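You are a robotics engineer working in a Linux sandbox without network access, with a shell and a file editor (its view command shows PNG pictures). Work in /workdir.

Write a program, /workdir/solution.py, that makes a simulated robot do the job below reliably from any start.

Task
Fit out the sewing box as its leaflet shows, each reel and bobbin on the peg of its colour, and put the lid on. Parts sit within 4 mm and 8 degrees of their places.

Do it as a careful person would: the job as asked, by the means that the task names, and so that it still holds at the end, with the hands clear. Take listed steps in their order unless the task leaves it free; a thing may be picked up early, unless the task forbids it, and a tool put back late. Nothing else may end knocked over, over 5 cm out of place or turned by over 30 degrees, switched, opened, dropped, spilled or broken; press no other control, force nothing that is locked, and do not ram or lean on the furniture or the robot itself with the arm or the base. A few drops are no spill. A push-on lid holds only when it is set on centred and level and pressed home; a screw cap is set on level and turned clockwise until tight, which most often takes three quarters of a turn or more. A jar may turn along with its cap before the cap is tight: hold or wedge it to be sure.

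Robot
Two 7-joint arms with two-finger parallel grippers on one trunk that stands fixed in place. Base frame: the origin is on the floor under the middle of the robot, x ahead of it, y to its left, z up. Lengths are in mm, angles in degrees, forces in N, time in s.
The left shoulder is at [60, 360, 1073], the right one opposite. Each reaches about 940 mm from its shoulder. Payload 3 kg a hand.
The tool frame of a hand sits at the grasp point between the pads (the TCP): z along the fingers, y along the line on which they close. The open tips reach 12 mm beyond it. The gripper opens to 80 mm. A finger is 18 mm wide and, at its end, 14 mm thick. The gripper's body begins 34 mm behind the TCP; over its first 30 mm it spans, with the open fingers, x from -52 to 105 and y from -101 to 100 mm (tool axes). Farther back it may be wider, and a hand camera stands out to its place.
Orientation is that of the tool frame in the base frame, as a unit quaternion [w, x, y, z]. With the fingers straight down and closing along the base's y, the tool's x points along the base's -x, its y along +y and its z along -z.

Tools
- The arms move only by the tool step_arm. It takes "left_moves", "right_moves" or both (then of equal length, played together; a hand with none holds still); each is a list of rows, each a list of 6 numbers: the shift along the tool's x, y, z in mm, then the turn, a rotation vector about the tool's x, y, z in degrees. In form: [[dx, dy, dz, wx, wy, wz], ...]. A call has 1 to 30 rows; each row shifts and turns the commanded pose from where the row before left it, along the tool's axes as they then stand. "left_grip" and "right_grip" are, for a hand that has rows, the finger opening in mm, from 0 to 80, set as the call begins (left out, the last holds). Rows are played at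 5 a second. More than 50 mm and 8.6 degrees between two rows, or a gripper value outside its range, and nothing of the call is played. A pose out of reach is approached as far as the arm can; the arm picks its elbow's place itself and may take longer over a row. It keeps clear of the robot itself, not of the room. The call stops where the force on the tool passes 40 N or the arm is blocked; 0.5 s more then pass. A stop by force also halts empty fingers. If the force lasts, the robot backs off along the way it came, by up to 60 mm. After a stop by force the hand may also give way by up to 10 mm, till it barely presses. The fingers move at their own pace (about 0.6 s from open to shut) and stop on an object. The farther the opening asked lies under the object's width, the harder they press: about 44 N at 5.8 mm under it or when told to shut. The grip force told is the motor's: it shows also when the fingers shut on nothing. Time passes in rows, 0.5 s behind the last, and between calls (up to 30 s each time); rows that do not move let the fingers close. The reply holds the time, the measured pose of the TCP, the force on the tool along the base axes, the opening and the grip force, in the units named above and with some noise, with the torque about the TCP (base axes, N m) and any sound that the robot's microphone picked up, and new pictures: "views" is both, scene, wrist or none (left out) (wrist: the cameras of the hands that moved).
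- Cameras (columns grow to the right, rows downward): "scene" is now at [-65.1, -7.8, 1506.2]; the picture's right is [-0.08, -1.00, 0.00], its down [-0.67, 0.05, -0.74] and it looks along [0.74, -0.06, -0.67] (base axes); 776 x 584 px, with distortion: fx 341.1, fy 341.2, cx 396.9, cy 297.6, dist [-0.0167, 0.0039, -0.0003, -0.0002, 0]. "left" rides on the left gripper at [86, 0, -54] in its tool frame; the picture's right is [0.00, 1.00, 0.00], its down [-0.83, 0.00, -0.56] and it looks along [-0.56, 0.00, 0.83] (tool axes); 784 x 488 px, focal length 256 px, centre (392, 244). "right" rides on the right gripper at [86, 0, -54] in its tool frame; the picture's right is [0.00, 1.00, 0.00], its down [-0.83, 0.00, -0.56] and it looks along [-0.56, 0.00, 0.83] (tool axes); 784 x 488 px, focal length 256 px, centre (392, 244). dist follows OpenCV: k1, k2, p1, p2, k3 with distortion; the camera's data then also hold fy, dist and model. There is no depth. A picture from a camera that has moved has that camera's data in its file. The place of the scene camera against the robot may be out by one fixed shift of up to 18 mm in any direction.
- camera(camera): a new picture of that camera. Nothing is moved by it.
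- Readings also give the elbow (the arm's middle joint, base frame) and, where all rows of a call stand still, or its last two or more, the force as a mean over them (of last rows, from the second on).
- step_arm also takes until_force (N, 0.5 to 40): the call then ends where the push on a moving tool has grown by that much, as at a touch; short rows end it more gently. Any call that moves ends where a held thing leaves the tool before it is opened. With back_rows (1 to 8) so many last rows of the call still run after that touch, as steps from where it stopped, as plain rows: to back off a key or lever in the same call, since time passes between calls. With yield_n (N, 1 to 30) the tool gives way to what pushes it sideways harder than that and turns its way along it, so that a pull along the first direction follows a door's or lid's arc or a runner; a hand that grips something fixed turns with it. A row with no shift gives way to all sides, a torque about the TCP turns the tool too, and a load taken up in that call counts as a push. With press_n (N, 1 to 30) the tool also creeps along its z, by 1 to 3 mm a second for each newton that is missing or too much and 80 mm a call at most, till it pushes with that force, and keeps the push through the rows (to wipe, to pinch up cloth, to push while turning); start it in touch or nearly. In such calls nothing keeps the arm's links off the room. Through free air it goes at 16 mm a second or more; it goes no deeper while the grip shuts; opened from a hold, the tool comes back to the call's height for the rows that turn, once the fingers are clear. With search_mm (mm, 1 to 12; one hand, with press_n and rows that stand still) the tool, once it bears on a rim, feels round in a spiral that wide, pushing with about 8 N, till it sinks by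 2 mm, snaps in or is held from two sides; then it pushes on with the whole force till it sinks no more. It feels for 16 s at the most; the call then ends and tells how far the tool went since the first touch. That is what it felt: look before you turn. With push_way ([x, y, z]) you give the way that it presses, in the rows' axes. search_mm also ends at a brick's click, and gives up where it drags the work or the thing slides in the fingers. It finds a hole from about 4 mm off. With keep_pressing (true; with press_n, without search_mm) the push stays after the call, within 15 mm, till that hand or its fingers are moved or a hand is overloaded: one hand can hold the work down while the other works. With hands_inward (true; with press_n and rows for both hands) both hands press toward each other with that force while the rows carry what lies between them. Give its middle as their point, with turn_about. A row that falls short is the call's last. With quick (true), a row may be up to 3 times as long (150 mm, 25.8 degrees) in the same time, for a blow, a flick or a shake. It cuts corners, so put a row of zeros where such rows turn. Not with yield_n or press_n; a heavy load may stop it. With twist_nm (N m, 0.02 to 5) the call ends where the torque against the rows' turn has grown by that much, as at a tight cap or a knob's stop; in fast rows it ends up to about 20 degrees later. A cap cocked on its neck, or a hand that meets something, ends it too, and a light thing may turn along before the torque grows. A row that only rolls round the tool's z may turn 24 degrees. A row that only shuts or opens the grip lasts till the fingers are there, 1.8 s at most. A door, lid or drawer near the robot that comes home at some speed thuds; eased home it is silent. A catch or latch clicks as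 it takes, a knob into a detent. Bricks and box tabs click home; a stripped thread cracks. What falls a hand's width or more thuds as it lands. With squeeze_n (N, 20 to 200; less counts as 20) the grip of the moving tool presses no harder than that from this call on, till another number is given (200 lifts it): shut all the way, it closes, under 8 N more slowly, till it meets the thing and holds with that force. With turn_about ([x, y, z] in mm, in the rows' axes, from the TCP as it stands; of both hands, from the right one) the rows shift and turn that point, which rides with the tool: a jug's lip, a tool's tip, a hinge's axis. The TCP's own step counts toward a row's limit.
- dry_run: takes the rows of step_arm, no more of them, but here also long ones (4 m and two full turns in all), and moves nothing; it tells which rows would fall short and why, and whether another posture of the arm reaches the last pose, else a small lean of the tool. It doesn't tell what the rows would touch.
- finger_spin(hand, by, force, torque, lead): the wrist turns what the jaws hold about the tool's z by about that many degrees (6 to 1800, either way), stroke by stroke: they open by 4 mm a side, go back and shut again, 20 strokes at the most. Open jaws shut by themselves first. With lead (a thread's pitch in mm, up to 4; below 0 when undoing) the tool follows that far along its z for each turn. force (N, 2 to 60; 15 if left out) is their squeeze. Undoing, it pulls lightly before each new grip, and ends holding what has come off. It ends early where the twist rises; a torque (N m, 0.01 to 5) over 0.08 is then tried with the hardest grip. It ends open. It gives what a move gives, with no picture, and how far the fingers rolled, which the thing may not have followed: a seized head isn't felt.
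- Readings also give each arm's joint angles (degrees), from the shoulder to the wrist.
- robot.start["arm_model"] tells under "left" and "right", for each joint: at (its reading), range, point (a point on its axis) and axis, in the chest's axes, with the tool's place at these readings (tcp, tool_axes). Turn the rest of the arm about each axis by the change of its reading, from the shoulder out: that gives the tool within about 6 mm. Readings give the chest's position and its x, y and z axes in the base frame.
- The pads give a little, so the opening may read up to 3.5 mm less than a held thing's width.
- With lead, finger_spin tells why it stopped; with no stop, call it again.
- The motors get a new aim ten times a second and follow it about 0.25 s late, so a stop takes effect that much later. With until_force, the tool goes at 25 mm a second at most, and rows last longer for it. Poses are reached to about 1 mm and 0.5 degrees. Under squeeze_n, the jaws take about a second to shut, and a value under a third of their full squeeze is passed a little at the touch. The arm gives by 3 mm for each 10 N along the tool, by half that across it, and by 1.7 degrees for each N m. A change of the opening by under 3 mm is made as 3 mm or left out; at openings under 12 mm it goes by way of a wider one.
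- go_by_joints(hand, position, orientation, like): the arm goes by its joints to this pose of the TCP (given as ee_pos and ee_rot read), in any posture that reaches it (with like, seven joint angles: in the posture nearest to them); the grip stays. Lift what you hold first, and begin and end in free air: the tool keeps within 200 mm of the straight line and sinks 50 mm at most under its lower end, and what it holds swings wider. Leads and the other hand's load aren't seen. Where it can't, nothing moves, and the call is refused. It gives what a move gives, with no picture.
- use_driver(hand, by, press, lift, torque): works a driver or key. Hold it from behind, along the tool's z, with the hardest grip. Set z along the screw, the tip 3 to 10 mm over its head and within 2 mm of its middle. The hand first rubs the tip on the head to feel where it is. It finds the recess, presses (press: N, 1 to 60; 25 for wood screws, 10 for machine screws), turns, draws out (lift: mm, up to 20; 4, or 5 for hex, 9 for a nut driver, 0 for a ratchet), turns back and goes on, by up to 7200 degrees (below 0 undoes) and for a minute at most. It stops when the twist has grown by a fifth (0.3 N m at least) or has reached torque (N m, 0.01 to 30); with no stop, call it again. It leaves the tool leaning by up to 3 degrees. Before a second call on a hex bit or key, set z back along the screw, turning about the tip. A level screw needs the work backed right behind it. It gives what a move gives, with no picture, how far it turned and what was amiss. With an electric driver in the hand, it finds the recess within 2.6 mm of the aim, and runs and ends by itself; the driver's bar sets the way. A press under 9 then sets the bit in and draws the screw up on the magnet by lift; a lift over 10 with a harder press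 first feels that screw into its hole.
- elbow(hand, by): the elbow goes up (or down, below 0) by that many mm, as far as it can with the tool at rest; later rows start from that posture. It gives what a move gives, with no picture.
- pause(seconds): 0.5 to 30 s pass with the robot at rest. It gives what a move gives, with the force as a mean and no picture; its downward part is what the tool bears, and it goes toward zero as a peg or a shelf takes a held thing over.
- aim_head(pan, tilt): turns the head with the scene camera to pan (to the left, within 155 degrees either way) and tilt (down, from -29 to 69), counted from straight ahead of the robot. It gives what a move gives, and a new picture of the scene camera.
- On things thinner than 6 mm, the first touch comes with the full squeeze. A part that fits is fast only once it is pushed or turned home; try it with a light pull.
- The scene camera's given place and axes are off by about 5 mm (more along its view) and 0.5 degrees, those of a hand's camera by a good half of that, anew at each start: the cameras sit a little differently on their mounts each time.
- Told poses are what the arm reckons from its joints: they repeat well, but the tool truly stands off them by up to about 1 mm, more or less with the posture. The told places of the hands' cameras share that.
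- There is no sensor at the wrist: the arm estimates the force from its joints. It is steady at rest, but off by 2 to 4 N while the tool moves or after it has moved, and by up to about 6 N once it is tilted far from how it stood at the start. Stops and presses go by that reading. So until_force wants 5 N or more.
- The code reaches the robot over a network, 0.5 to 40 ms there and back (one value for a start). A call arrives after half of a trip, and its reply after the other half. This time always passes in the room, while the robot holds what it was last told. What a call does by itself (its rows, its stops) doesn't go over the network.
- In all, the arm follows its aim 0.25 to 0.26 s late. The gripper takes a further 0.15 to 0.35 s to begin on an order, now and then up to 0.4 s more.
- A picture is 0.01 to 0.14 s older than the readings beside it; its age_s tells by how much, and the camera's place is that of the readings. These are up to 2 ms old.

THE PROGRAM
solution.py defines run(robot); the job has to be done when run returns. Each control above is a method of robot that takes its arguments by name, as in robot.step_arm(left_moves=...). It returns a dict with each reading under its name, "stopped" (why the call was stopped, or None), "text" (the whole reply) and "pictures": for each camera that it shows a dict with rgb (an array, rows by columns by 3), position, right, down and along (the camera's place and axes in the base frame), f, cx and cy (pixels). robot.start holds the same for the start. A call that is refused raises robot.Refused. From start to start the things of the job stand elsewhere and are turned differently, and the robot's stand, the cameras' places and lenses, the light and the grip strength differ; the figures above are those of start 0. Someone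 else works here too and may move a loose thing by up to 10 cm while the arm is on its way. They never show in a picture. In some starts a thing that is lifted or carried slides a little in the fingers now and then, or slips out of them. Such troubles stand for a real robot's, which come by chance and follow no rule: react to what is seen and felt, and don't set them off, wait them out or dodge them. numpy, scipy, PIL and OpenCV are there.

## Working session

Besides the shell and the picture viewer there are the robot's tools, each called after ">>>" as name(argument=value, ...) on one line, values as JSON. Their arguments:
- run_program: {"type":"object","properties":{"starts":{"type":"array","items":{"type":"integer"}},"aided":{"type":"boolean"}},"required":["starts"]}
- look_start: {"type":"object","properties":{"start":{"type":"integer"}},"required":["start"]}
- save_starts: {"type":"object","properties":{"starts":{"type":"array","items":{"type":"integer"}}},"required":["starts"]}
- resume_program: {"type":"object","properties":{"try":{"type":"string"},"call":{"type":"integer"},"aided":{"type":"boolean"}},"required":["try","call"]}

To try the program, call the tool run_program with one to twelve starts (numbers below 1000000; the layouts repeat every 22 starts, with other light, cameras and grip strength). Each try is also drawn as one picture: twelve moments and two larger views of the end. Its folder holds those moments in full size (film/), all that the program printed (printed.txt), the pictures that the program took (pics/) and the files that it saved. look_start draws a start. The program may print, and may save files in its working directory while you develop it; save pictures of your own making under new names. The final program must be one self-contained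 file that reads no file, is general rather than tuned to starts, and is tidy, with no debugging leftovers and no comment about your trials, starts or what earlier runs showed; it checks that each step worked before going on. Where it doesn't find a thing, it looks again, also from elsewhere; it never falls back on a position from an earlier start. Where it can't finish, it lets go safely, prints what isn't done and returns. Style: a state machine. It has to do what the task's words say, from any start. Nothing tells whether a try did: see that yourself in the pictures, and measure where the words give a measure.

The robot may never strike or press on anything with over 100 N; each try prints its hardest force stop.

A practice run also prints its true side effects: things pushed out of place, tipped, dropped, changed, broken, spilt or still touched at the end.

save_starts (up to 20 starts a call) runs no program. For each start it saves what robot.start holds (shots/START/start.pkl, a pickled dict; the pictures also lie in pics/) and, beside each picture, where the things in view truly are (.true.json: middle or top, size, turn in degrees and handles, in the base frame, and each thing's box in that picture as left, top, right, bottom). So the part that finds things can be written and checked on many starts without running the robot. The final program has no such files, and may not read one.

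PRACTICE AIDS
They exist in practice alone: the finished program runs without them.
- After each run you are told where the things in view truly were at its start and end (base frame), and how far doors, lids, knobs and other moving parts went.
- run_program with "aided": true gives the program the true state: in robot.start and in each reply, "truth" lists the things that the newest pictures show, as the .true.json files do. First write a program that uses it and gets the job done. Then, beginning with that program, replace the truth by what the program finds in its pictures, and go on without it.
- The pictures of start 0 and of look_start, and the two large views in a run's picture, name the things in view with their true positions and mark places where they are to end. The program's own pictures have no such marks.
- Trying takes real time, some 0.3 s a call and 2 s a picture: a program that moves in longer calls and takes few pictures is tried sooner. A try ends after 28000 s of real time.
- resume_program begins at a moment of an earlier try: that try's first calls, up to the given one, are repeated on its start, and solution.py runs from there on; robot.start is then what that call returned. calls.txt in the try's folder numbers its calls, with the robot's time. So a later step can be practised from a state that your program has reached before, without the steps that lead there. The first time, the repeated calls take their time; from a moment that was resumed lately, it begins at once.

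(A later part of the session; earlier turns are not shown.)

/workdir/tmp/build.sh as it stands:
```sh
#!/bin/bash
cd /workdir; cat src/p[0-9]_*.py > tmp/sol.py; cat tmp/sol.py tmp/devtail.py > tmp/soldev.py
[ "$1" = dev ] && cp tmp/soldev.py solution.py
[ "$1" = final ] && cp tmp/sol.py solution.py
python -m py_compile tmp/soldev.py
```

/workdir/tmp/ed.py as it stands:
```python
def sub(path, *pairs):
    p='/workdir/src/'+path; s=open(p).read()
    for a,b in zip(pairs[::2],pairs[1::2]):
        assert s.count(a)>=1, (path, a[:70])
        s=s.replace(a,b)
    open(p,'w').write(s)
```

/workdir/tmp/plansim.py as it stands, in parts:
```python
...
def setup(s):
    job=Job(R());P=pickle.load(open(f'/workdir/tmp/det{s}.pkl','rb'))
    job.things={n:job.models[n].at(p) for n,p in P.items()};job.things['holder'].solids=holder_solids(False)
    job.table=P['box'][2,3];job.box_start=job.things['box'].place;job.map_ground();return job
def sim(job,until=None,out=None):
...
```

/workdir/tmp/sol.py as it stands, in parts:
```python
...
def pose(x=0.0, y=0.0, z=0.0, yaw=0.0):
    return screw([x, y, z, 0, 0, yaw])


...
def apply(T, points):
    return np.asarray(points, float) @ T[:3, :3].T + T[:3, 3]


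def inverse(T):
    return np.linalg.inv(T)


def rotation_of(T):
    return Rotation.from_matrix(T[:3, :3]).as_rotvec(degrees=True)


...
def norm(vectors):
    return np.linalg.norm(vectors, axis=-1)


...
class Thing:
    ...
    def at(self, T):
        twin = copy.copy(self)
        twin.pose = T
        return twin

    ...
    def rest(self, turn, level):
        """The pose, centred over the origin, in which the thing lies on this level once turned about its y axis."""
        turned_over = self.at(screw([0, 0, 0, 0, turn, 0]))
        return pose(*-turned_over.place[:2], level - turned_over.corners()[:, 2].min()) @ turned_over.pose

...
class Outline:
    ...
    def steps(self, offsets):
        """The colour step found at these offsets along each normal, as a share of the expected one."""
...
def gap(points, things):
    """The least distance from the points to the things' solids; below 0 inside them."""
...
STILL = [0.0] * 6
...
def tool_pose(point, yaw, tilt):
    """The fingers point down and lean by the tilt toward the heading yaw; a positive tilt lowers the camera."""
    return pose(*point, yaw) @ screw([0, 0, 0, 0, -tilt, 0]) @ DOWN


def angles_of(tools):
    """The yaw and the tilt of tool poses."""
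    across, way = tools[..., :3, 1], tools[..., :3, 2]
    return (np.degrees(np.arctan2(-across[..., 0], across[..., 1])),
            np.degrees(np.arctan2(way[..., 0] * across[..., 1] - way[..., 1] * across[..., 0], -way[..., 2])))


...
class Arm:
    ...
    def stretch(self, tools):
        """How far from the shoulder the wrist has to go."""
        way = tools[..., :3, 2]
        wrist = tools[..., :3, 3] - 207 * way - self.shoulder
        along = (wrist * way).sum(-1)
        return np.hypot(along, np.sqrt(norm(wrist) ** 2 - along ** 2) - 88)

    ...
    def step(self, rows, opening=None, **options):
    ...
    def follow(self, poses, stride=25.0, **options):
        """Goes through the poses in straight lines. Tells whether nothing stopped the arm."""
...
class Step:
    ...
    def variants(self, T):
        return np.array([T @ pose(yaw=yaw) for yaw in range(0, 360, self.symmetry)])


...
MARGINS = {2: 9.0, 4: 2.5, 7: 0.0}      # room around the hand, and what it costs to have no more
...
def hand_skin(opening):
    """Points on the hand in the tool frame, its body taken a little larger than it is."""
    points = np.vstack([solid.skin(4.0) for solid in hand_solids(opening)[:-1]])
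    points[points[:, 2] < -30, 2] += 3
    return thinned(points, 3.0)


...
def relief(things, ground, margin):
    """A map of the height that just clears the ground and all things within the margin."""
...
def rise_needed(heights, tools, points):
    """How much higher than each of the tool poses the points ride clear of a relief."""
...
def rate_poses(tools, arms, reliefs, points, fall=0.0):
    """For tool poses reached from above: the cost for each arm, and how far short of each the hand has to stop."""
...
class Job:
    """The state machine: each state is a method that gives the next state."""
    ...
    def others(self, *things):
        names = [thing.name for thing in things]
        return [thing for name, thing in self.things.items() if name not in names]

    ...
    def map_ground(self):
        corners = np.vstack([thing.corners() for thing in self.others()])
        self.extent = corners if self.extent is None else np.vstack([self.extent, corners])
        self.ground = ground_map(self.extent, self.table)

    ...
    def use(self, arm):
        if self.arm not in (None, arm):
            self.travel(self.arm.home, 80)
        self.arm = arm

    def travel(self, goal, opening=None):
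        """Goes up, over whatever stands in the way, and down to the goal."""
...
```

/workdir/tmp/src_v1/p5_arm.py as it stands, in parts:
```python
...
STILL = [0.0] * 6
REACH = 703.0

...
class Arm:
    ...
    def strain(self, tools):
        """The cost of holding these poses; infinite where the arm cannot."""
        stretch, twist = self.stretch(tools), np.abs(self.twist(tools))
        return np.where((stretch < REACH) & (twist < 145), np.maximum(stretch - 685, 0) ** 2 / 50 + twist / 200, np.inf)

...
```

```bash
cd /workdir/tmp; cat > t.py <<'E'
from plansim import *
for s,n in((9,'pincushion'),(21,'pincushion'),(4,'button tin'),(19,'button tin')):
    job=setup(s);sim(job,n);part=job.things[n];st=job.steps[n];print(s,n,part.place,job.things['box'].place)
    holds,hc=st.holds(part);T=st.variants(part.pose)[:,None]@holds
    for lab,g in(('bank',job.ground),('flat',job.ground*0+job.ground.min())):
        rel={m:np.maximum(relief(job.others(part),g,m),relief([part],g,0)) for m in MARGINS}
        c,_=rate_poses(T,job.arms,rel,hand_skin(63));ok=np.isfinite(c.min(0))
        y,t=angles_of(T[ok]);print(' ',lab,ok.sum(),sorted(set(zip(t.round().astype(int).tolist(),(y/30).round().astype(int).tolist())))[:30])
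    print('  min stretch',job.arms[1].stretch(T).min())
E
python t.py
```

```text
9 pincushion [ 943.36 -305.03  757.75] [763.77 -10.88 757.5 ]
  bank 0 []
  flat 0 []
  min stretch 710.7347827680521
21 pincushion [ 948.05 -320.41  757.75] [763.26  -9.98 757.5 ]
  bank 0 []
  flat 0 []
  min stretch 714.3870658908976
4 button tin [ 926.48 -196.48  753.5 ] [763.76 -10.31 757.5 ]
  bank 0 []
  flat 0 []
  min stretch 708.1703888491292
19 button tin [ 920.35 -182.93  753.5 ] [764.13  -9.74 757.5 ]
  bank 0 []
  flat 0 []
  min stretch 704.9573844527239
```

```bash
cd /workdir/tmp; cat sol.py > ../solution.py; cat >> ../solution.py <<'E'
def run(robot):
    job=Job(robot);arm=job.arm=job.arms[1];f=open('log.txt','w')
    np.set_printoptions(precision=1,suppress=True)
    for yaw,tilt in((0,30),(0,45),(180,-45),(170,-52)):
        job.travel(tool_pose((800,-360,900),yaw,tilt))
        x=800
        for want in(690,700,704,707,710,713,716,719):
            while arm.stretch(tool_pose((x,-370,850),yaw,tilt))<want: x+=.2
            g=tool_pose((x,-370,850),yaw,tilt);arm.follow([g],10);r=arm.step([STILL]*2)
            print(yaw,tilt,want,round(x),'got %.1f'%arm.stretch(arm.pose),arm.pose[:3,3]-g[:3,3],rotation_of(arm.pose@inverse(g)),r['right_joint angles'][3],r['right_joint angles'][5],r['right_contact_force'],arm.stopped,file=f)
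E
```

```text
(no output)
```

>>> run_program(starts=[0])

```text
start 0: the program ran to its end; ended at 90 s after 70 calls; force stops 0; side effects: none; picture: runs/013_start0/film.png
truly, at the start (base frame, mm): long divider middle [701.0, 200.0, 755.0], turned -87.0 degrees; short divider middle [633.0, 196.0, 755.0], turned -87.0 degrees; short divider middle [667.0, 198.0, 755.0], turned -87.0 degrees; peg rack middle [640.0, -37.0, 773.0], turned -89.0 degrees; cotton reel middle [835.0, -348.0, 758.0], turned 84.0 degrees; plastic bobbin middle [597.0, -234.0, 746.0], turned 128.0 degrees; cotton reel middle [698.0, -186.0, 758.0], turned 100.0 degrees; plastic bobbin middle [638.0, -382.0, 746.0], turned 62.0 degrees; cotton reel middle [717.0, -343.0, 758.0], turned 64.0 degrees; plastic bobbin middle [621.0, -188.0, 746.0], turned 79.0 degrees; cotton reel middle [688.0, -283.0, 758.0], turned 83.0 degrees; plastic bobbin middle [632.0, -330.0, 746.0], turned 64.0 degrees; brass thimble middle [811.0, -287.0, 751.0], turned 53.0 degrees; needle case middle [776.0, -358.0, 768.0], turned 65.0 degrees; felt pincushion middle [899.0, -289.0, 758.0], turned -93.0 degrees; round tape measure middle [762.0, -202.0, 750.0], turned -78.0 degrees
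truly, at the end (base frame, mm): long divider middle [701.0, 200.0, 755.0], turned -87.0 degrees; short divider middle [633.0, 196.0, 755.0], turned -87.0 degrees; short divider middle [667.0, 198.0, 755.0], turned -87.0 degrees; peg rack middle [640.0, -37.0, 773.0], turned -89.0 degrees; cotton reel middle [835.0, -348.0, 758.0], turned 84.0 degrees; plastic bobbin middle [597.0, -234.0, 746.0], turned 128.0 degrees; cotton reel middle [698.0, -186.0, 758.0], turned 100.0 degrees; plastic bobbin middle [638.0, -382.0, 746.0], turned 62.0 degrees; cotton reel middle [717.0, -343.0, 758.0], turned 64.0 degrees; plastic bobbin middle [621.0, -188.0, 746.0], turned 79.0 degrees; cotton reel middle [688.0, -283.0, 758.0], turned 83.0 degrees; plastic bobbin middle [632.0, -330.0, 746.0], turned 64.0 degrees; brass thimble middle [811.0, -287.0, 751.0], turned 53.0 degrees; needle case middle [776.0, -358.0, 768.0], turned 65.0 degrees; felt pincushion middle [899.0, -289.0, 758.0], turned -93.0 degrees; round tape measure middle [762.0, -202.0, 750.0], turned -78.0 degrees
```

```bash
cd /workdir; cat runs/013_start0/log.txt
```

```text
0 30 690 924 got 689.9 [0.1 0.1 0.5] [ 0.3 -0.1 -0.2] 59.7 25.6 [2.4, -2.7, 1.0] None
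0 30 700 934 got 699.9 [-0.1  0.2  0.3] [-0.2 -0.  -0.2] 53.6 28.5 [3.0, -3.4, 2.2] None
0 30 704 938 got 703.8 [-0.2 -0.1 -0.1] [-0.2 -0.  -0.2] 50.8 29.8 [1.1, -1.6, 1.9] None
0 30 707 941 got 706.8 [-0.4  0.2  0.4] [0.2 0.1 0.3] 48.4 31.0 [3.3, -0.8, 3.0] None
0 30 710 944 got 710.3 [-0.1  0.   0. ] [0.2 0.1 0.3] 45.2 32.5 [1.2, -1.7, 1.6] None
0 30 713 947 got 713.0 [-0.4 -0.3  0. ] [0.2 0.1 0.3] 42.0 34.0 [2.6, -1.6, 1.4] None
0 30 716 950 got 716.2 [-0.2 -0.5 -0.2] [ 0.2  0.1 -0.2] 37.9 35.9 [1.9, -2.9, 0.3] None
0 30 719 953 got 718.7 [0.1 0.2 0.2] [-0.3 -0.3 -0.2] 30.2 39.1 [1.5, -3.2, 1.3] None
0 45 690 945 got 690.7 [0.6 0.6 0.2] [-0.2 -0.  -0.1] 59.4 6.5 [1.1, -2.1, 1.9] None
0 45 700 955 got 700.2 [0.2 0.1 0.5] [-0.2 -0.  -0.1] 53.3 9.4 [2.6, -2.9, 2.2] None
0 45 704 959 got 703.7 [-0.3 -0.3  0.1] [ 0.3 -0.1 -0.1] 50.6 10.6 [2.2, -4.4, 1.7] None
0 45 707 962 got 706.8 [-0.2  0.4 -0.1] [ 0.3 -0.1 -0.1] 48.2 11.7 [1.1, -3.8, 2.2] None
0 45 710 965 got 709.7 [-0.5  0.3 -0.1] [-0.2 -0.  -0.1] 45.5 13.0 [1.9, -2.2, 1.7] None
0 45 713 968 got 713.5 [0.5 0.2 0.3] [-0.2 -0.  -0.1] 41.6 14.9 [3.6, -3.2, 1.6] None
0 45 716 971 got 716.3 [ 0.2 -0.1 -0.6] [-0.2 -0.  -0.1] 37.0 17.0 [2.5, -2.4, 2.3] None
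0 45 719 974 got 719.3 [ 0.1 -0.4  0.1] [ 0.2 -0.   0.3] 29.3 20.5 [2.6, -2.2, 1.7] None
180 -45 690 945 got 690.6 [0.5 0.3 0.3] [-0.1 -0.  -0.1] 54.2 14.1 [2.6, -2.3, 2.2] None
180 -45 700 955 got 700.6 [ 0.5  0.1 -0.2] [-0.  -0.1 -0.3] 48.2 16.6 [2.2, -1.5, 2.2] None
180 -45 704 959 got 703.9 [-0.1  0.2 -0.1] [-0.1 -0.1 -0.1] 45.7 17.6 [2.2, -1.4, 1.9] None
180 -45 707 962 got 706.7 [-0.2 -0.2  0.2] [-0.1 -0.2 -0.1] 43.6 18.5 [3.1, -2.2, 1.9] None
180 -45 710 965 got 710.7 [0.3 0.1 0. ] [0.  0.3 0.3] 40.1 20.4 [2.5, -2.1, 3.0] None
180 -45 713 968 got 712.9 [-0.3  0.  -0.1] [0.  0.1 0. ] 37.5 20.9 [1.5, -3.0, 4.9] None
180 -45 716 971 got 716.1 [-0.   0.2  0. ] [0.  0.1 0. ] 32.1 22.8 [2.6, -4.1, 1.0] None
180 -45 719 974 got 718.6 [-0.7  0.1  0.2] [0.1 0.2 0. ] 25.4 24.2 [3.0, -2.1, 2.4] None
170 -52 690 947 got 689.9 [-0.1  0.9  0.5] [-0.1  0.1  0.3] 51.9 9.1 [2.5, -2.8, 1.7] None
170 -52 700 957 got 700.5 [ 0.3  0.5 -0.1] [ 0.1  0.2 -0.3] 46.0 11.9 [3.3, -2.5, 2.6] None
170 -52 704 962 got 704.1 [-0.1  0.2 -0.3] [ 0.1 -0.2  0.2] 43.3 12.2 [4.5, -3.0, 2.1] None
170 -52 707 965 got 707.0 [-0.1  0.  -0.4] [ 0.1 -0.2  0.2] 41.1 13.0 [3.7, -3.1, 4.5] None
170 -52 710 968 got 709.6 [-0.5  0.2  0.2] [ 0.2  0.3 -0.3] 38.8 14.8 [4.1, -3.8, 2.1] None
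170 -52 713 971 got 713.4 [ 0.2  0.5 -0.4] [ 0.1 -0.2  0.1] 34.5 15.3 [3.1, -3.9, 3.8] None
170 -52 716 974 got 715.9 [-0.1 -0.1  0.2] [ 0.1 -0.2  0.1] 30.1 16.8 [4.5, -3.1, 3.1] None
170 -52 719 977 got 718.6 [-0.6  0.   0.6] [-0.1  0.3 -0.3] 25.0 16.5 [3.9, -3.2, 3.7] None
```

```bash
cd /workdir/tmp; cat sol.py > ../solution.py; cat >> ../solution.py <<'E'
def run(robot):
    job=Job(robot);f=open('log.txt','w')
    np.set_printoptions(precision=1,suppress=True)
    for job.arm in job.arms: job.travel(job.arm.home)
    for arm in job.arms[::-1]:
      job.use(arm);s=-arm.sign
      for y,yaw,tilt in((-60,0,0),(-60,90,0),(-30,-80,10),(-30,150,-20),(-30,20,30),(0,70,25),(-200,100,-20),(-200,-60,20),(-60,190,-35),(-250,-20,25)):
        y,yaw=y*s,yaw*s;o=[]
        job.travel(tool_pose((700,y,900),yaw,tilt))
        x=650
        for want in(700,705,709,713,717):
            while arm.stretch(tool_pose((x,y,860),yaw,tilt))<want: x+=.2
            g=tool_pose((x,y,860),yaw,tilt);arm.follow([g],10);r=arm.step([STILL]*2)
            o.append('%d:%.1f/%.1f/j%d'%(want,norm(arm.pose[:3,3]-g[:3,3]),norm(rotation_of(arm.pose@inverse(g))),r[arm.side+'_joint angles'][3]))
        print(arm.side[0],y,yaw,tilt,round(x),*o,arm.stopped or '',file=f)
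E
```

```text
(no output)
```

>>> run_program(starts=[0])

```text
start 0: the program ran to its end; ended at 385 s after 233 calls; force stops 0; side effects: none; picture: runs/014_start0/film.png
truly, at the start (base frame, mm): long divider middle [701.0, 200.0, 755.0], turned -87.0 degrees; short divider middle [633.0, 196.0, 755.0], turned -87.0 degrees; short divider middle [667.0, 198.0, 755.0], turned -87.0 degrees; peg rack middle [640.0, -37.0, 773.0], turned -89.0 degrees; cotton reel middle [835.0, -348.0, 758.0], turned 84.0 degrees; plastic bobbin middle [597.0, -234.0, 746.0], turned 128.0 degrees; cotton reel middle [698.0, -186.0, 758.0], turned 100.0 degrees; plastic bobbin middle [638.0, -382.0, 746.0], turned 62.0 degrees; cotton reel middle [717.0, -343.0, 758.0], turned 64.0 degrees; plastic bobbin middle [621.0, -188.0, 746.0], turned 79.0 degrees; cotton reel middle [688.0, -283.0, 758.0], turned 83.0 degrees; plastic bobbin middle [632.0, -330.0, 746.0], turned 64.0 degrees; brass thimble middle [811.0, -287.0, 751.0], turned 53.0 degrees; needle case middle [776.0, -358.0, 768.0], turned 65.0 degrees; felt pincushion middle [899.0, -289.0, 758.0], turned -93.0 degrees; round tape measure middle [762.0, -202.0, 750.0], turned -78.0 degrees
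truly, at the end (base frame, mm): long divider middle [701.0, 200.0, 755.0], turned -87.0 degrees; short divider middle [633.0, 196.0, 755.0], turned -87.0 degrees; short divider middle [667.0, 198.0, 755.0], turned -87.0 degrees; peg rack middle [640.0, -37.0, 773.0], turned -89.0 degrees; cotton reel middle [835.0, -348.0, 758.0], turned 84.0 degrees; plastic bobbin middle [597.0, -234.0, 746.0], turned 128.0 degrees; cotton reel middle [698.0, -186.0, 758.0], turned 100.0 degrees; plastic bobbin middle [638.0, -382.0, 746.0], turned 62.0 degrees; cotton reel middle [717.0, -343.0, 758.0], turned 64.0 degrees; plastic bobbin middle [621.0, -188.0, 746.0], turned 79.0 degrees; cotton reel middle [688.0, -283.0, 758.0], turned 83.0 degrees; plastic bobbin middle [632.0, -330.0, 746.0], turned 64.0 degrees; brass thimble middle [811.0, -287.0, 751.0], turned 53.0 degrees; needle case middle [776.0, -358.0, 768.0], turned 65.0 degrees; felt pincushion middle [899.0, -289.0, 758.0], turned -93.0 degrees; round tape measure middle [762.0, -202.0, 750.0], turned -78.0 degrees
```

```bash
cd /workdir; cat runs/014_start0/log.txt
```

```text
r -60 0 0 807 700:0.8/0.2/j53 705:0.9/0.2/j50 709:0.5/0.3/j45 713:0.4/0.3/j41 717:0.5/0.2/j36 
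r -60 90 0 807 700:0.6/0.3/j52 705:0.4/0.3/j49 709:0.8/0.3/j46 713:0.2/0.3/j40 717:0.2/0.3/j33 
r -30 -80 10 783 700:0.4/0.5/j53 705:0.7/0.3/j49 709:0.4/0.3/j46 713:0.5/0.3/j41 717:0.6/0.3/j36 
r -30 150 -20 836 700:0.6/0.3/j51 705:0.2/0.3/j47 709:0.5/0.5/j44 713:0.3/0.4/j40 717:0.3/0.3/j33 
r -30 20 30 889 700:1.0/0.3/j53 705:0.4/0.3/j50 709:0.4/0.4/j45 713:0.3/0.1/j41 717:0.8/0.1/j36 
r 0 70 25 840 700:0.5/0.1/j53 705:1.2/0.1/j50 709:0.2/0.1/j46 713:0.8/0.1/j41 717:0.6/0.1/j36 
r -200 100 -20 844 700:1.3/0.2/j51 705:0.9/0.2/j47 709:0.5/0.2/j44 713:0.2/0.2/j38 717:0.6/0.2/j34 
r -200 -60 20 869 700:1.3/0.2/j52 705:0.5/0.2/j50 709:0.6/0.2/j47 713:0.7/0.3/j39 717:0.6/0.3/j32 
r -60 190 -35 909 700:2.0/0.3/j48 705:1.2/0.3/j45 709:0.8/0.4/j42 713:0.5/0.4/j37 717:0.4/0.4/j29 
r -250 -20 25 927 700:0.7/0.1/j52 705:1.0/0.1/j49 709:1.0/0.1/j45 713:0.3/0.1/j40 717:0.6/0.1/j34 
l 60 0 0 807 700:1.3/0.2/j53 705:0.5/0.2/j50 709:0.3/0.2/j46 713:0.5/0.2/j42 717:0.6/0.4/j34 
l 60 -90 0 807 700:0.8/0.2/j52 705:0.5/0.2/j49 709:0.4/0.2/j45 713:0.7/0.4/j40 717:0.2/0.1/j35 
l 30 80 10 783 700:0.5/0.2/j53 705:1.4/0.2/j50 709:0.3/0.1/j46 713:0.9/0.2/j41 717:0.9/0.3/j34 
l 30 -150 -20 836 700:1.0/0.4/j51 705:0.2/0.3/j48 709:0.7/0.2/j45 713:0.7/0.3/j39 717:0.3/0.4/j35 
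l 30 -20 30 889 700:0.7/0.2/j53 705:0.1/0.2/j49 709:0.5/0.2/j46 713:0.2/0.3/j41 717:0.1/0.3/j36 
l 0 -70 25 840 700:0.4/0.2/j53 705:1.0/0.2/j50 709:0.8/0.2/j46 713:1.0/0.2/j40 717:0.4/0.3/j36 
l 200 -100 -20 844 700:0.3/0.4/j52 705:0.2/0.2/j48 709:0.6/0.3/j45 713:0.4/0.3/j41 717:0.3/0.2/j33 
l 200 60 20 869 700:1.0/0.2/j53 705:0.8/0.2/j49 709:0.5/0.2/j46 713:0.6/0.2/j42 717:0.6/0.6/j32 
l 60 -190 -35 909 700:1.3/0.1/j49 705:0.8/0.1/j45 709:0.8/0.1/j43 713:0.8/0.1/j37 717:0.4/0.1/j32 
l 250 20 25 927 700:1.2/0.2/j53 705:1.3/0.2/j50 709:0.5/0.2/j45 713:0.2/0.2/j41 717:0.3/0.3/j36 
```

```bash
cd /workdir/tmp; python - <<'E'
from ed import sub
sub('p5_arm.py',"REACH = 703.0","REACH = 716.0","np.maximum(stretch - 685, 0) ** 2 / 50","np.maximum(stretch - 695, 0) ** 2 / 70")
E
./build.sh dev; cat > t.py <<'E'
from plansim import *
for lim in (0.,42.):
  sol.DRAW_LIMIT=lim
  for s in map(int,sys.argv[1:]):
    o=sim(setup(s))
    print(lim,s,' '.join(x for x in o if ':' not in x or int(x.split(':')[1][1:].split('/')[0])>6 or '!' in x),flush=True)
E
python t.py $(seq 0 10) > d1.log 2>&1 & python t.py $(seq 11 21) > d2.log 2>&1; wait; cat d1.log d2.log | sort -s -k1,1 | cut -c1-170
```

```text
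0.0 0 ld:r10/30/30@-60 rr:r15/-45/-45^24 yr:l11/-30/-30^25 gr:r7/25/25^2 yb:r12/30/30^6 RELAY t:l7/25/25
0.0 1 ld:r19/25/25@-90 ssd:l9/10/10@10 rr:r15/-45/-45^24 yr:l10/-30/-30^24 gr:r9/30/30^4 br:r7/25/25^2 yb:r12/30/30^6 RELAY t:l8/25/25 p:r7/-40/-40^16
0.0 2 RELAY ld:r10/15/15@-90 rr:r15/-45/-45^24 yr:l11/30/30^27 gr:r9/30/30^4 br:r7/30/30^2 yb:r13/30/30^4 RELAY t:l7/25/25
0.0 3 RELAY ld:l10/10/10@-75 ld:r11/15/15@-90 rr:r15/-45/-45^24 yr:r13/-35/-35^28 gr:r8/25/25^2 RELAY t:l8/25/25 p:r7/-35/-35^16
0.0 4 RELAY fsd:l7/25/25@10 RELAY RELAY FAIL
0.0 5 ld:r12/30/30@-90 rr:r16/-45/-45^24 yr:l11/-30/-30^25 gr:r8/25/25^2 br:r8/25/25^21 yb:r12/30/30^6 RELAY t:l8/25/25 bt:r7/30/30^15
0.0 6 RELAY ld:l11/0/0@90 ld:r13/20/20@-90 ssd:l8/10/10@20 rr:r15/-45/-45^24 yr:l10/-30/-30^24 gr:r9/30/30^8 yb:r14/30/30^4 bb:r7/20/20^5 RELAY t:l8/25/25
0.0 7 RELAY ld:l10/10/10@-90 ld:r11/15/15@-90 rr:r15/-45/-45^24 yr:l10/-30/-30^25 gr:r8/25/25^2 br:r8/30/30^2 yb:r12/30/30^6 RELAY t:l8/25/25 bt:r10/-35/-35^15
0.0 8 RELAY ld:l9/0/0@75 ld:r14/15/15@-75 rr:r15/-45/-45^24 yr:l11/-30/-30^25 gr:r7/25/25^2 br:r7/30/30^2 RELAY t:l8/25/25
0.0 9 ld:r10/25/25@75 yr:l11/-30/-30^24 gr:r7/25/25^2 br:r7/30/30^2 rb:r7/-45/-45^5 yb:r14/30/30^4 RELAY t:l8/25/25 p:r12/-45/-45^13 bt:r7/30/30^15
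0.0 10 ld:r14/20/20@-90 ssd:l9/-20/-20@-10 rr:r15/-45/-45^24 yr:l11/-30/-30^25 gr:r8/25/25^2 yb:r12/30/30^6 RELAY t:l10/25/25^6 bt:r7/-35/-35^15
0.0 11 ld:r27/10/10@-75 rr:r15/-45/-45^24 yr:l11/-30/-30^25 gr:r9/30/30^4 br:r7/30/30^2 yb:r12/30/30^6 t:l10/30/30^6 bt:r9/-35/-35^15
0.0 12 ld:r10/25/25@-75 rr:r15/-45/-45^24 yr:l11/-30/-30^25 gr:r8/25/25^2 br:r7/30/30^2 yb:r12/30/30^6 RELAY t:l7/25/25
0.0 13 RELAY ld:r22/30/30@-30 ssd:l8/10/10@20 rr:r15/-45/-45^24 yr:l10/-30/-30^25 gr:r8/25/25^2 br:r8/25/25^21 bb:r7/20/20^5 RELAY t:l8/25/25
0.0 14 RELAY ld:l10/20/20@-90 ld:r19/25/25@-75! ssd:l8/10/10@20 rr:r15/-45/-45^24 yr:l11/-30/-30^25 gr:r8/25/25^2 br:r7/30/30^2 yb:r14/30/30^6 RELAY t:l8/25/25
0.0 15 t:r21/30/30^3! bt:r7/-40/-40^15
0.0 16 RELAY FAIL
0.0 17 RELAY RELAY RELAY RELAY RELAY RELAY RELAY RELAY RELAY RELAY FAIL
0.0 18 RELAY fsd:l14/25/25@20 RELAY ssd:r14/15/15@-10! RELAY FAIL
0.0 19 RELAY ld:r12/20/20@-60 rr:r15/-45/-45^24 yr:l10/-30/-30^24 gr:r9/30/30^8 yb:l9/25/25^3 RELAY t:l8/25/25 RELAY FAIL
0.0 20 RELAY fsd:l7/25/25@20 RELAY ssd:r15/15/15@-10 RELAY FAIL
0.0 21 ld:r10/30/30@-60 rr:r16/-40/-40^24 yr:l11/30/30^27 gr:r7/25/25^2 yb:l8/30/30^2 RELAY t:l7/25/25 p:r13/-45/-45^13
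42.0 0 PULL17 ld:r7/20/20@-60 PULL25 t:r14/30/30^5
42.0 1 PULL35 ld:l7/5/5@-60 PULL7 t:r14/30/30^5 p:r7/-35/-35^16
42.0 2 PULL27 rr:r8/30/30^3 PULL15 t:r14/30/30^5
42.0 3 PULL39 RELAY p:r7/-35/-35^16
42.0 4 PULL32 ld:l7/5/5@-60 rr:r7/30/30^3 yr:l7/15/15^8 PULL10 p:r7/-35/-35^13 bt:r10/-45/-45^15
42.0 5 PULL41 yr:l7/20/20^8 RELAY
42.0 6 PULL11 ld:l13/5/5@90 PULL31 t:r14/30/30^5
42.0 7 PULL39 RELAY bt:r7/-35/-35^15
42.0 8 PULL42 t:r14/30/30^5
42.0 9 PULL42 t:r13/30/30^5 p:r12/-45/-45^13
42.0 10 PULL40 RELAY
42.0 11 PULL42 t:l9/30/30^6
42.0 12 PULL26 PULL16 t:r14/30/30^5
42.0 13 PULL25 PULL17 t:r14/30/30^5
42.0 14 PULL30 ld:l8/5/5@60 PULL12 t:r14/30/30^5
42.0 15 PULL9 PULL33 bt:r7/-40/-40^15
42.0 16 PULL35 ld:l7/5/5@-60 rr:r7/30/30^11 yr:l7/20/20^8 PULL7
42.0 17 PULL35 ld:l7/5/5@60 PULL7
42.0 18 PULL42 t:r13/30/30^5
42.0 19 PULL42 t:r14/30/30^5 bt:r9/-40/-40^15
42.0 20 PULL13 ld:l10/10/10@-90 PULL29 t:r14/30/30^5
42.0 21 PULL42 t:r13/30/30^5 p:r13/-45/-45^13
Stopped, no grip takes the long divider to its place. Not done: long divider, first short divider, second short divider, rack, red reel, yellow reel, green reel, blue ree
Stopped, no grip takes the long divider to its place. Not done: long divider, first short divider, second short divider, rack, red reel, yellow reel, green reel, blue ree
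Stopped, the long divider would not go in. Not done: long divider, first short divider, second short divider, rack, red reel, yellow reel, green reel, blue reel, red bobb
Stopped, no grip takes the long divider to its place. Not done: long divider, first short divider, second short divider, rack, red reel, yellow reel, green reel, blue ree
Stopped, no grip takes the button tin to its place. Not done: button tin, lid.
Stopped, no grip takes the long divider to its place. Not done: long divider, first short divider, second short divider, rack, red reel, yellow reel, green reel, blue ree
```

```bash
cd /workdir/tmp; cat > t2.py <<'E'
from plansim import *
import io,contextlib
rng=np.random.default_rng(int(sys.argv[1]))
for s in map(int,sys.argv[2:]):
    job=setup(s)
    for n in('yellow reel','green bobbin','needle case','thimble'):
        sim(job,n);part=job.things[n];orig=part.pose.copy();F=list(job.fitted);P={k:t.pose.copy() for k,t in job.things.items()}
        for k in range(2):
            while True:
                part.pose=pose(*(orig[:2,3]+rng.normal(0,40,2)),0,rng.uniform(0,360))@part.rest(90,job.table)
                if gap(apply(part.pose,part.skin),job.others(part))>0: break
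            job.map_ground();t0=time.time();at=part.place;yaw=np.degrees(np.arctan2(*part.pose[1::-1,2]))
            with contextlib.redirect_stdout(io.StringIO()): o=sim(job,list(job.steps)[len(F)+1])
            print(s,n,at[:2].round(),round(yaw),round(time.time()-t0),' '.join(o)[:150],flush=True)
            job.fitted=list(F);job.tries.clear()
            for q,t in job.things.items(): t.pose=P[q].copy()
E
python t2.py 1 0 5 9 > d1.log 2>&1 & python t2.py 2 12 15 20 > d2.log 2>&1; wait; cat d1.log d2.log
```

```text
Still running in the background as job /tmp/bash_jobs.1000/7f399da23b36 (pid 4689).
```

```bash
cd /workdir/tmp; cat d1.log d2.log
```

```text
0 yellow reel [ 646. -148.] 152 1 yr:r21/-35/55^26
0 yellow reel [ 677. -161.] -162 1 yr:r16/-45/45^19
0 green bobbin [ 633. -185.] -166 0 gb:r18/-40/50
0 green bobbin [ 592. -193.] 109 0 gb:r19/-30/60^1
12 yellow reel [ 638. -136.] -67 1 yr:r21/-35/55^26
12 yellow reel [532. -43.] -98 1 yr:l15/-35/55^24
12 green bobbin [ 653. -156.] 99 7 RELAY gb:r8/15/15 gb:r18/-35/55
12 green bobbin [ 644. -148.] 54 6 RELAY gb:r3/0/0 gb:r18/-35/55
```

```bash
cd /workdir/tmp; kill -- -$(cat /tmp/bash_jobs.1000/7f399da23b36/pid); cat > t.py <<'E'
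from plansim import *
job=setup(0)
for n in('needle case','thimble','red reel','red bobbin'):
    part=job.things[n];st=job.steps[n];part.pose=pose(640,0,0,0)@part.rest(90,job.table)
    holds,hc=st.holds(part);T=part.pose@holds;P=hand_skin(round(st.width+10))
    g=job.ground;r=rise_needed(relief([part],g,0),T,P);t=angles_of(T)[1]
    ok=(r<=0)&(T[:,2,2]<-.5);print(n,'pick tilts',sorted(set(t[ok].round().astype(int).tolist())), 'tcp z',sorted(set((T[ok][:,2,3]-job.table).round(1).tolist())))
    U=pose(640,0,job.table)@holds;r2=rise_needed(g,U,P);ok2=ok&(r2<=0)&(U[:,2,2]<-.5);print('   both',sorted(set(t[ok2].round().astype(int).tolist())))
E
python t.py
```

```text
needle case pick tilts [-20, -15, -10, -5, 0, 5, 10, 15] tcp z [16.0]
   both []
thimble pick tilts [-50, -45, -40, -35, -30, -25, -20, -15, -10, -5, 0, 5, 10, 15] tcp z [13.5, 17.5]
   both []
red reel pick tilts [-50, -45, -40, -35, -30, -25, -20, -15, -10, -5, 0, 5, 10, 15, 20] tcp z [16.3, 20.3]
   both []
red bobbin pick tilts [-50, -45, -40, -35, -30, -25, -20, -15, -10, -5, 0, 5, 10, 15] tcp z [14.0, 18.0]
   both []
```

```bash
cd /workdir; wc -l src/*.py; cat src/p0_head.py src/p1_geometry.py src/p2_models.py
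```

```text
   20 src/p0_head.py
  112 src/p1_geometry.py
  150 src/p2_models.py
  175 src/p3_vision.py
  158 src/p4_finding.py
  129 src/p5_arm.py
  162 src/p6_planning.py
  473 src/p7_job.py
 1379 total
"""Fits out the sewing box as its leaflet shows and puts the lid on.

Every thing is modelled as a few coloured convex solids. The hand cameras find the things by
colour and fit the outlines of these solids to the pictures; the same solids tell which grips
keep the hand clear. A state machine takes the parts in the leaflet's order.
Lengths are in mm, angles in degrees, poses are 4 x 4 matrices in the base frame.
"""
import collections
import contextlib
import copy
import dataclasses
import functools
import itertools

import cv2
import numpy as np
from scipy import ndimage
from scipy.spatial import ConvexHull
from scipy.spatial.transform import Rotation


# ---------------------------------------------------------------- poses and solids

def pose(x=0.0, y=0.0, z=0.0, yaw=0.0):
    return screw([x, y, z, 0, 0, yaw])


def screw(motion, pivot=(0, 0, 0)):
    """The pose that turns by motion[3:] about the pivot and then shifts by motion[:3]."""
    T = np.eye(4)
    T[:3, :3] = Rotation.from_rotvec(np.array(motion[3:], float), degrees=True).as_matrix()
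    T[:3, 3] = np.add(motion[:3], pivot) - T[:3, :3] @ pivot
    return T


def apply(T, points):
    return np.asarray(points, float) @ T[:3, :3].T + T[:3, 3]


def inverse(T):
    return np.linalg.inv(T)


def rotation_of(T):
    return Rotation.from_matrix(T[:3, :3]).as_rotvec(degrees=True)


def yaw_of(T):
    return np.degrees(np.arctan2(T[1, 0] - T[0, 1], T[0, 0] + T[1, 1]))


def lean_of(T):
    return np.degrees(np.arccos(np.clip(T[2, 2], -1, 1)))


def wrap(angle):
    return (angle + 180) % 360 - 180


def norm(vectors):
    return np.linalg.norm(vectors, axis=-1)


class Solid:
    """A convex solid of one stuff."""

    def __init__(self, corners, stuff):
        hull = ConvexHull(corners)
        self.stuff, self.corners, self.triangles = stuff, hull.points, hull.simplices
        self.centre = self.corners.mean(0)
        self.radius = norm(self.corners - self.centre).max()
        self.planes, face = np.unique(hull.equations.round(5) + 0.0, axis=0, return_inverse=True)
        face = face.ravel()
        self.edges = np.array([(*np.delete(triangle, k), face[i], face[j])
                               for i, triangle in enumerate(hull.simplices)
                               for k, j in enumerate(hull.neighbors[i]) if face[i] < face[j]])

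    def outline(self, eye):
        """Both ends of the edges that bound the solid as seen from the eye."""
        front = self.planes[:, :3] @ eye + self.planes[:, 3] > 0
        edges = self.edges[front[self.edges[:, 2]] != front[self.edges[:, 3]]]
        return self.corners[edges[:, 0]], self.corners[edges[:, 1]]

    def hit(self, eye, rays):
        """How far the unit rays go till they enter the solid."""
        reach = np.full(len(rays), np.inf)
        aim = self.centre - eye
        near = np.flatnonzero(aim @ aim - (rays @ aim) ** 2 < self.radius ** 2)
        if len(near):
            slope = rays[near] @ self.planes[:, :3].T + 1e-12
            t = -(self.planes[:, :3] @ eye + self.planes[:, 3]) / slope
            enter, leave = np.where(slope < 0, t, -np.inf).max(1), np.where(slope > 0, t, np.inf).min(1)
            reach[near] = np.where((enter < leave) & (enter > 0), enter, np.inf)
        return reach

    def distance(self, points):
        return (points @ self.planes[:, :3].T + self.planes[:, 3]).max(-1)

    def skin(self, spacing=2.5):
        """Points spread over the surface."""
        points = []
        for a, b, c in self.corners[self.triangles]:
            n = int(max(norm(a - b), norm(b - c), norm(c - a)) / spacing) + 1
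            i, j = np.nonzero(np.add.outer(np.arange(n + 1), np.arange(n + 1)) <= n)
            points.append(a + np.outer(i / n, b - a) + np.outer(j / n, c - a))
        return thinned(np.vstack(points), spacing)


def thinned(points, spacing):
    return points[np.unique(np.round(points / spacing), axis=0, return_index=True)[1]]


def block(xs, ys, zs, stuff):
    return Solid(np.array(list(itertools.product(xs, ys, zs)), float), stuff)


def turned(profile, stuff, x=0.0, y=0.0):
    """A solid turned about an upright axis from its (radius, height) profile."""
    angles = np.radians(np.arange(0, 360, 15))
    return Solid(np.vstack([np.c_[x + 1.005 * r * np.cos(angles), y + 1.005 * r * np.sin(angles), np.full(24, z)]
                            for r, z in profile]), stuff)


def drum(radius, low, high, stuff, x=0.0, y=0.0):
    return turned([(radius, low), (radius, high)], stuff, x, y)


def frame(outer, inner, zs, stuff):
    """Four walls between two rectangles, each given by its half sizes."""
    return [wall for s in (1, -1) for wall in (
        block((s * inner[0], s * outer[0]), (-outer[1], outer[1]), zs, stuff),
        block((-outer[0], outer[0]), (s * inner[1], s * outer[1]), zs, stuff))]


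# ---------------------------------------------------------------- what the things look like

# Colours against the white of the table.
STUFF = {
    'table': (0.85, 0.85, 0.85), 'label': (0.92, 0.92, 0.9), 'finger': (0.65, 0.65, 0.66), 'pad': (0.21, 0.21, 0.21),
    'walnut': (0.39, 0.27, 0.18), 'beech': (0.76, 0.63, 0.47), 'felt': (0.33, 0.41, 0.41), 'rail': (0.3, 0.23, 0.18),
    'glass': (0.45, 0.44, 0.41), 'hole': (0.17, 0.13, 0.1), 'socket': (0.3, 0.24, 0.17), 'brass': (0.64, 0.5, 0.2),
    'red': (0.62, 0.21, 0.21), 'yellow': (0.78, 0.65, 0.2), 'green': (0.23, 0.44, 0.29), 'blue': (0.22, 0.33, 0.59),
    'purple': (0.42, 0.28, 0.54), 'orange': (0.75, 0.4, 0.19), 'teal': (0.19, 0.43, 0.44), 'pink': (0.85, 0.5, 0.66),
}
PEGS = {'red': 64.0, 'yellow': 32.0, 'green': -32.0, 'blue': -64.0}
FLOOR, WALL_TOP, LIP_TOP, BOARD, SOCKET = 8.0, 30.0, 35.0, 14.0, 10.0
SLOTS, SLOT_FLOOR = {'long divider': 34.0, 'first short divider': 0.0, 'second short divider': -34.0}, 4.0
INSIDE = (64.0, 113.2)
CROSS_X, GROOVE_Y, RACK_X, POST_Y = 13.6, 38.2, 44.0, 96.0


def box_solids():
    ribs = [block((CROSS_X + k * 3.1, CROSS_X + k * 6.4), (s * 109, s * 113), (FLOOR, 28), 'beech')
            for s in (1, -1) for k in (1, -1)]
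    ribs += [block((-64, -60), (s * GROOVE_Y + k * 3.1, s * GROOVE_Y + k * 6.4), (FLOOR, 28), 'beech')
             for s in (1, -1) for k in (1, -1)]
    return (frame((72, 121.5), INSIDE, (0, WALL_TOP), 'walnut')
            + frame((67.3, 116.4), (63.7, 112.7), (WALL_TOP, LIP_TOP), 'beech')
            + [block((-64, 64), (-113.2, 113.2), (0, FLOOR), 'felt')] + ribs)


def lid_solids():
    return frame((72, 121.5), (67, 116.4), (0, 54), 'walnut') + [
        block((-67, 67), (-116.4, 116.4), (51, 54.05), 'glass'),
        turned([(10, 54), (6, 64)], 'walnut'), turned([(11.5, 64.5), (11.5, 75), (9.5, 77.5)], 'walnut')]


def divider_solids(half, notches, notched, whole):
    def piece(ys, zs):
        return Solid(np.array([(x, np.clip(y, bevel - half, half - bevel), np.clip(z, 1 - bevel, 21 + bevel))
                               for x, y, z, bevel in itertools.product((-2.5, 2.5), ys, zs, (0, 1))]), 'beech')
    ends = [-half, *[n + s * 3.1 for n in notches for s in (-1, 1)], half]
    return [piece((-half, half), whole)] + [piece(ends[i:i + 2], notched) for i in range(0, len(ends), 2)]


def holder_solids(filled):
    solids = [block((x + s * 2.7, x + s * 10.7), (-38, 38), (2, 11), 'rail') for x in SLOTS.values() for s in (1, -1)]
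    if filled:
        solids += [block((x - 2.5, x + 2.5), (-half, half), (SLOT_FLOOR, SLOT_FLOOR + 22), 'beech')
                   for x, half in zip(SLOTS.values(), (112.5, 44, 44))]
    return solids


def rack_solids():
    solids = [block((-18.8, 18.8), (-111.8, 111.8), (1, BOARD), 'beech'), drum(8.5, BOARD, BOARD + 0.1, 'socket', y=-POST_Y),
              drum(9.4, BOARD, 27, 'beech', y=POST_Y), drum(6, 27, 41, 'beech', y=POST_Y),
              drum(4.6, BOARD, 44, 'walnut'), turned([(7.8, 44), (7.8, 57.5), (5.8, 60)], 'walnut')]
    for colour, y in PEGS.items():
        solids += [drum(14.6, BOARD, BOARD + 0.2, colour, y=y), turned([(3, BOARD), (3, 63), (1.8, 66)], 'beech', y=y)]
    return solids


def reel_solids(colour):
    return [turned([(11.5, 0), (12.2, 1), (11.9, 2.5)], 'beech'), drum(11.4, 2.5, 33.5, colour),
            turned([(11.9, 33.5), (12.2, 35), (11.5, 36)], 'beech'),
            drum(10.5, 36, 36.05, colour), drum(5, 36, 36.1, 'beech'), drum(3.6, 36, 36.15, 'hole')]


def bobbin_solids(colour):
    return [drum(10, 0, 1.3, colour), drum(9.1, 1.3, 10.7, colour), drum(10, 10.7, 12, colour),
            drum(3.4, 12, 12.1, 'hole')]


@functools.cache
def hand_solids(opening):
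    """The fingers, the body, the camera and the wrist in the tool frame."""
    solids = []
    for s in (1, -1):
        def prism(stuff, *levels):
            return Solid(np.array([(0.6 + k * half, s * (opening / 2 + y), z)
                                   for half, ys, z in levels for y in ys for k in (1, -1)]), stuff)
        solids += [prism('pad', (10.1, (0.2, 8.2), -5.8), (7.0, (-0.5, 10.0), 10.2)),
                   prism('finger', (10.1, (8.2, 13.2), -5.8), (7.0, (10.0, 14.8), 10.2)),
                   prism('finger', (10.1, (8.2, 13.7), -5.8), (10.9, (17.9, 24.5), -23.6)),
                   prism('finger', (10.9, (11.5, 24.5), -23.6), (9.5, (11.5, 25.0), -42)),
                   block((-9, 9), (s * opening / 2, s * (opening / 2 + 14.5)), (-6, 12), 'body')]
    body = [(s * x, y, z) for s in (1, -1) for y in (-102, 102) for x, z in ((21, -34), (31, -60), (31, -105))]
    camera = [(x, y, z) for y in (-14, 14) for x, z in ((72, -60), (90, -49), (111, -71), (93, -85), (30, -105))]
    return solids + [Solid(np.array(body, float), 'body'), Solid(np.array(camera, float), 'body'),
                     block((-52, -28), (-16, 16), (-84, -44), 'body'), drum(46, -220, -105, 'body')]


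def catalogue():
    shapes = {
        'box': box_solids(), 'lid': lid_solids(), 'rack': rack_solids(), 'holder': holder_solids(True),
        'long divider': divider_solids(112.5, (-GROOVE_Y, GROOVE_Y), (11, 22), (0, 11)),
        'first short divider': divider_solids(44, (-33.5,), (0, 11.5), (11.5, 22)),
        'second short divider': divider_solids(44, (-33.5,), (0, 11.5), (11.5, 22)),
        'needle case': [drum(7.3, 0, 33.4, 'purple'), drum(8, 33.4, 37.3, 'brass'),
                        turned([(7.8, 37.3), (7.9, 50), (6.8, 53), (3.9, 55), (1, 55.7)], 'purple')],
        'thimble': [drum(9.5, 0, 2, 'brass'), turned([(9, 2), (8.6, 14), (7.8, 19), (6.4, 22)], 'brass')],
        'pincushion': [drum(26.5, 0, 9.5, 'beech'),
                       turned([(25.5, 9.5), (26, 17), (24.8, 26), (20.5, 32), (6, 35.5)], 'orange')],
        'tape measure': [turned([(24, 0), (25.6, 2), (25.6, 18), (24, 20)], 'teal'), drum(16, 20, 20.1, 'label'),
                         block((-28, -25), (-4, 4), (6, 14), 'finger')],
        'button tin': [drum(25.5, 0, 16, 'pink'), turned([(27, 16), (27, 25.5), (25.5, 27)], 'pink')],
    }
    for colour in PEGS:
        shapes[colour + ' reel'], shapes[colour + ' bobbin'] = reel_solids(colour), bobbin_solids(colour)
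    return shapes


class Thing:
    def __init__(self, name, solids, at=None):
        self.name, self.solids, self.pose = name, solids, at
        self.round = name.split()[-1] not in ('box', 'lid', 'rack', 'holder', 'divider')
        self.sided = name in ('rack', 'holder')
        telling = {solid.stuff for solid in solids} - {'beech', 'label', 'hole', 'socket', 'finger', 'rail', 'glass'}
        self.marks = telling - {'walnut', 'brass'} or telling or {'beech'}
        corners = np.vstack([solid.corners for solid in solids])
        self.size, self.centre = np.ptp(corners, axis=0), (corners.min(0) + corners.max(0)) / 2

    def at(self, T):
        twin = copy.copy(self)
        twin.pose = T
        return twin

    @property
    def place(self):
        return apply(self.pose, self.centre)

    @property
    def upright(self):
        return lean_of(self.pose) < 12

    def skin(self):
        return thinned(np.vstack([solid.skin() for solid in self.solids]), 2.5)

    def corners(self):
        return apply(self.pose, np.vstack([solid.corners for solid in self.solids]))

    def rest(self, turn, level):
        """The pose, centred over the origin, in which the thing lies on this level once turned about its y axis."""
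        turned_over = self.at(screw([0, 0, 0, 0, turn, 0]))
        return pose(*-turned_over.place[:2], level - turned_over.corners()[:, 2].min()) @ turned_over.pose

    def freedoms(self, shift, rise=0.0, lean=0.0):
        """How the thing can be out of place, as rows of shift and turn."""
        spin = 0.0 if self.round and abs(self.pose[2, 2]) > 0.97 else min(shift * 60 / self.size.max(), 8)
        rows = np.diag([shift, shift, rise, lean, lean, spin])
        return rows[rows.any(1)]
```

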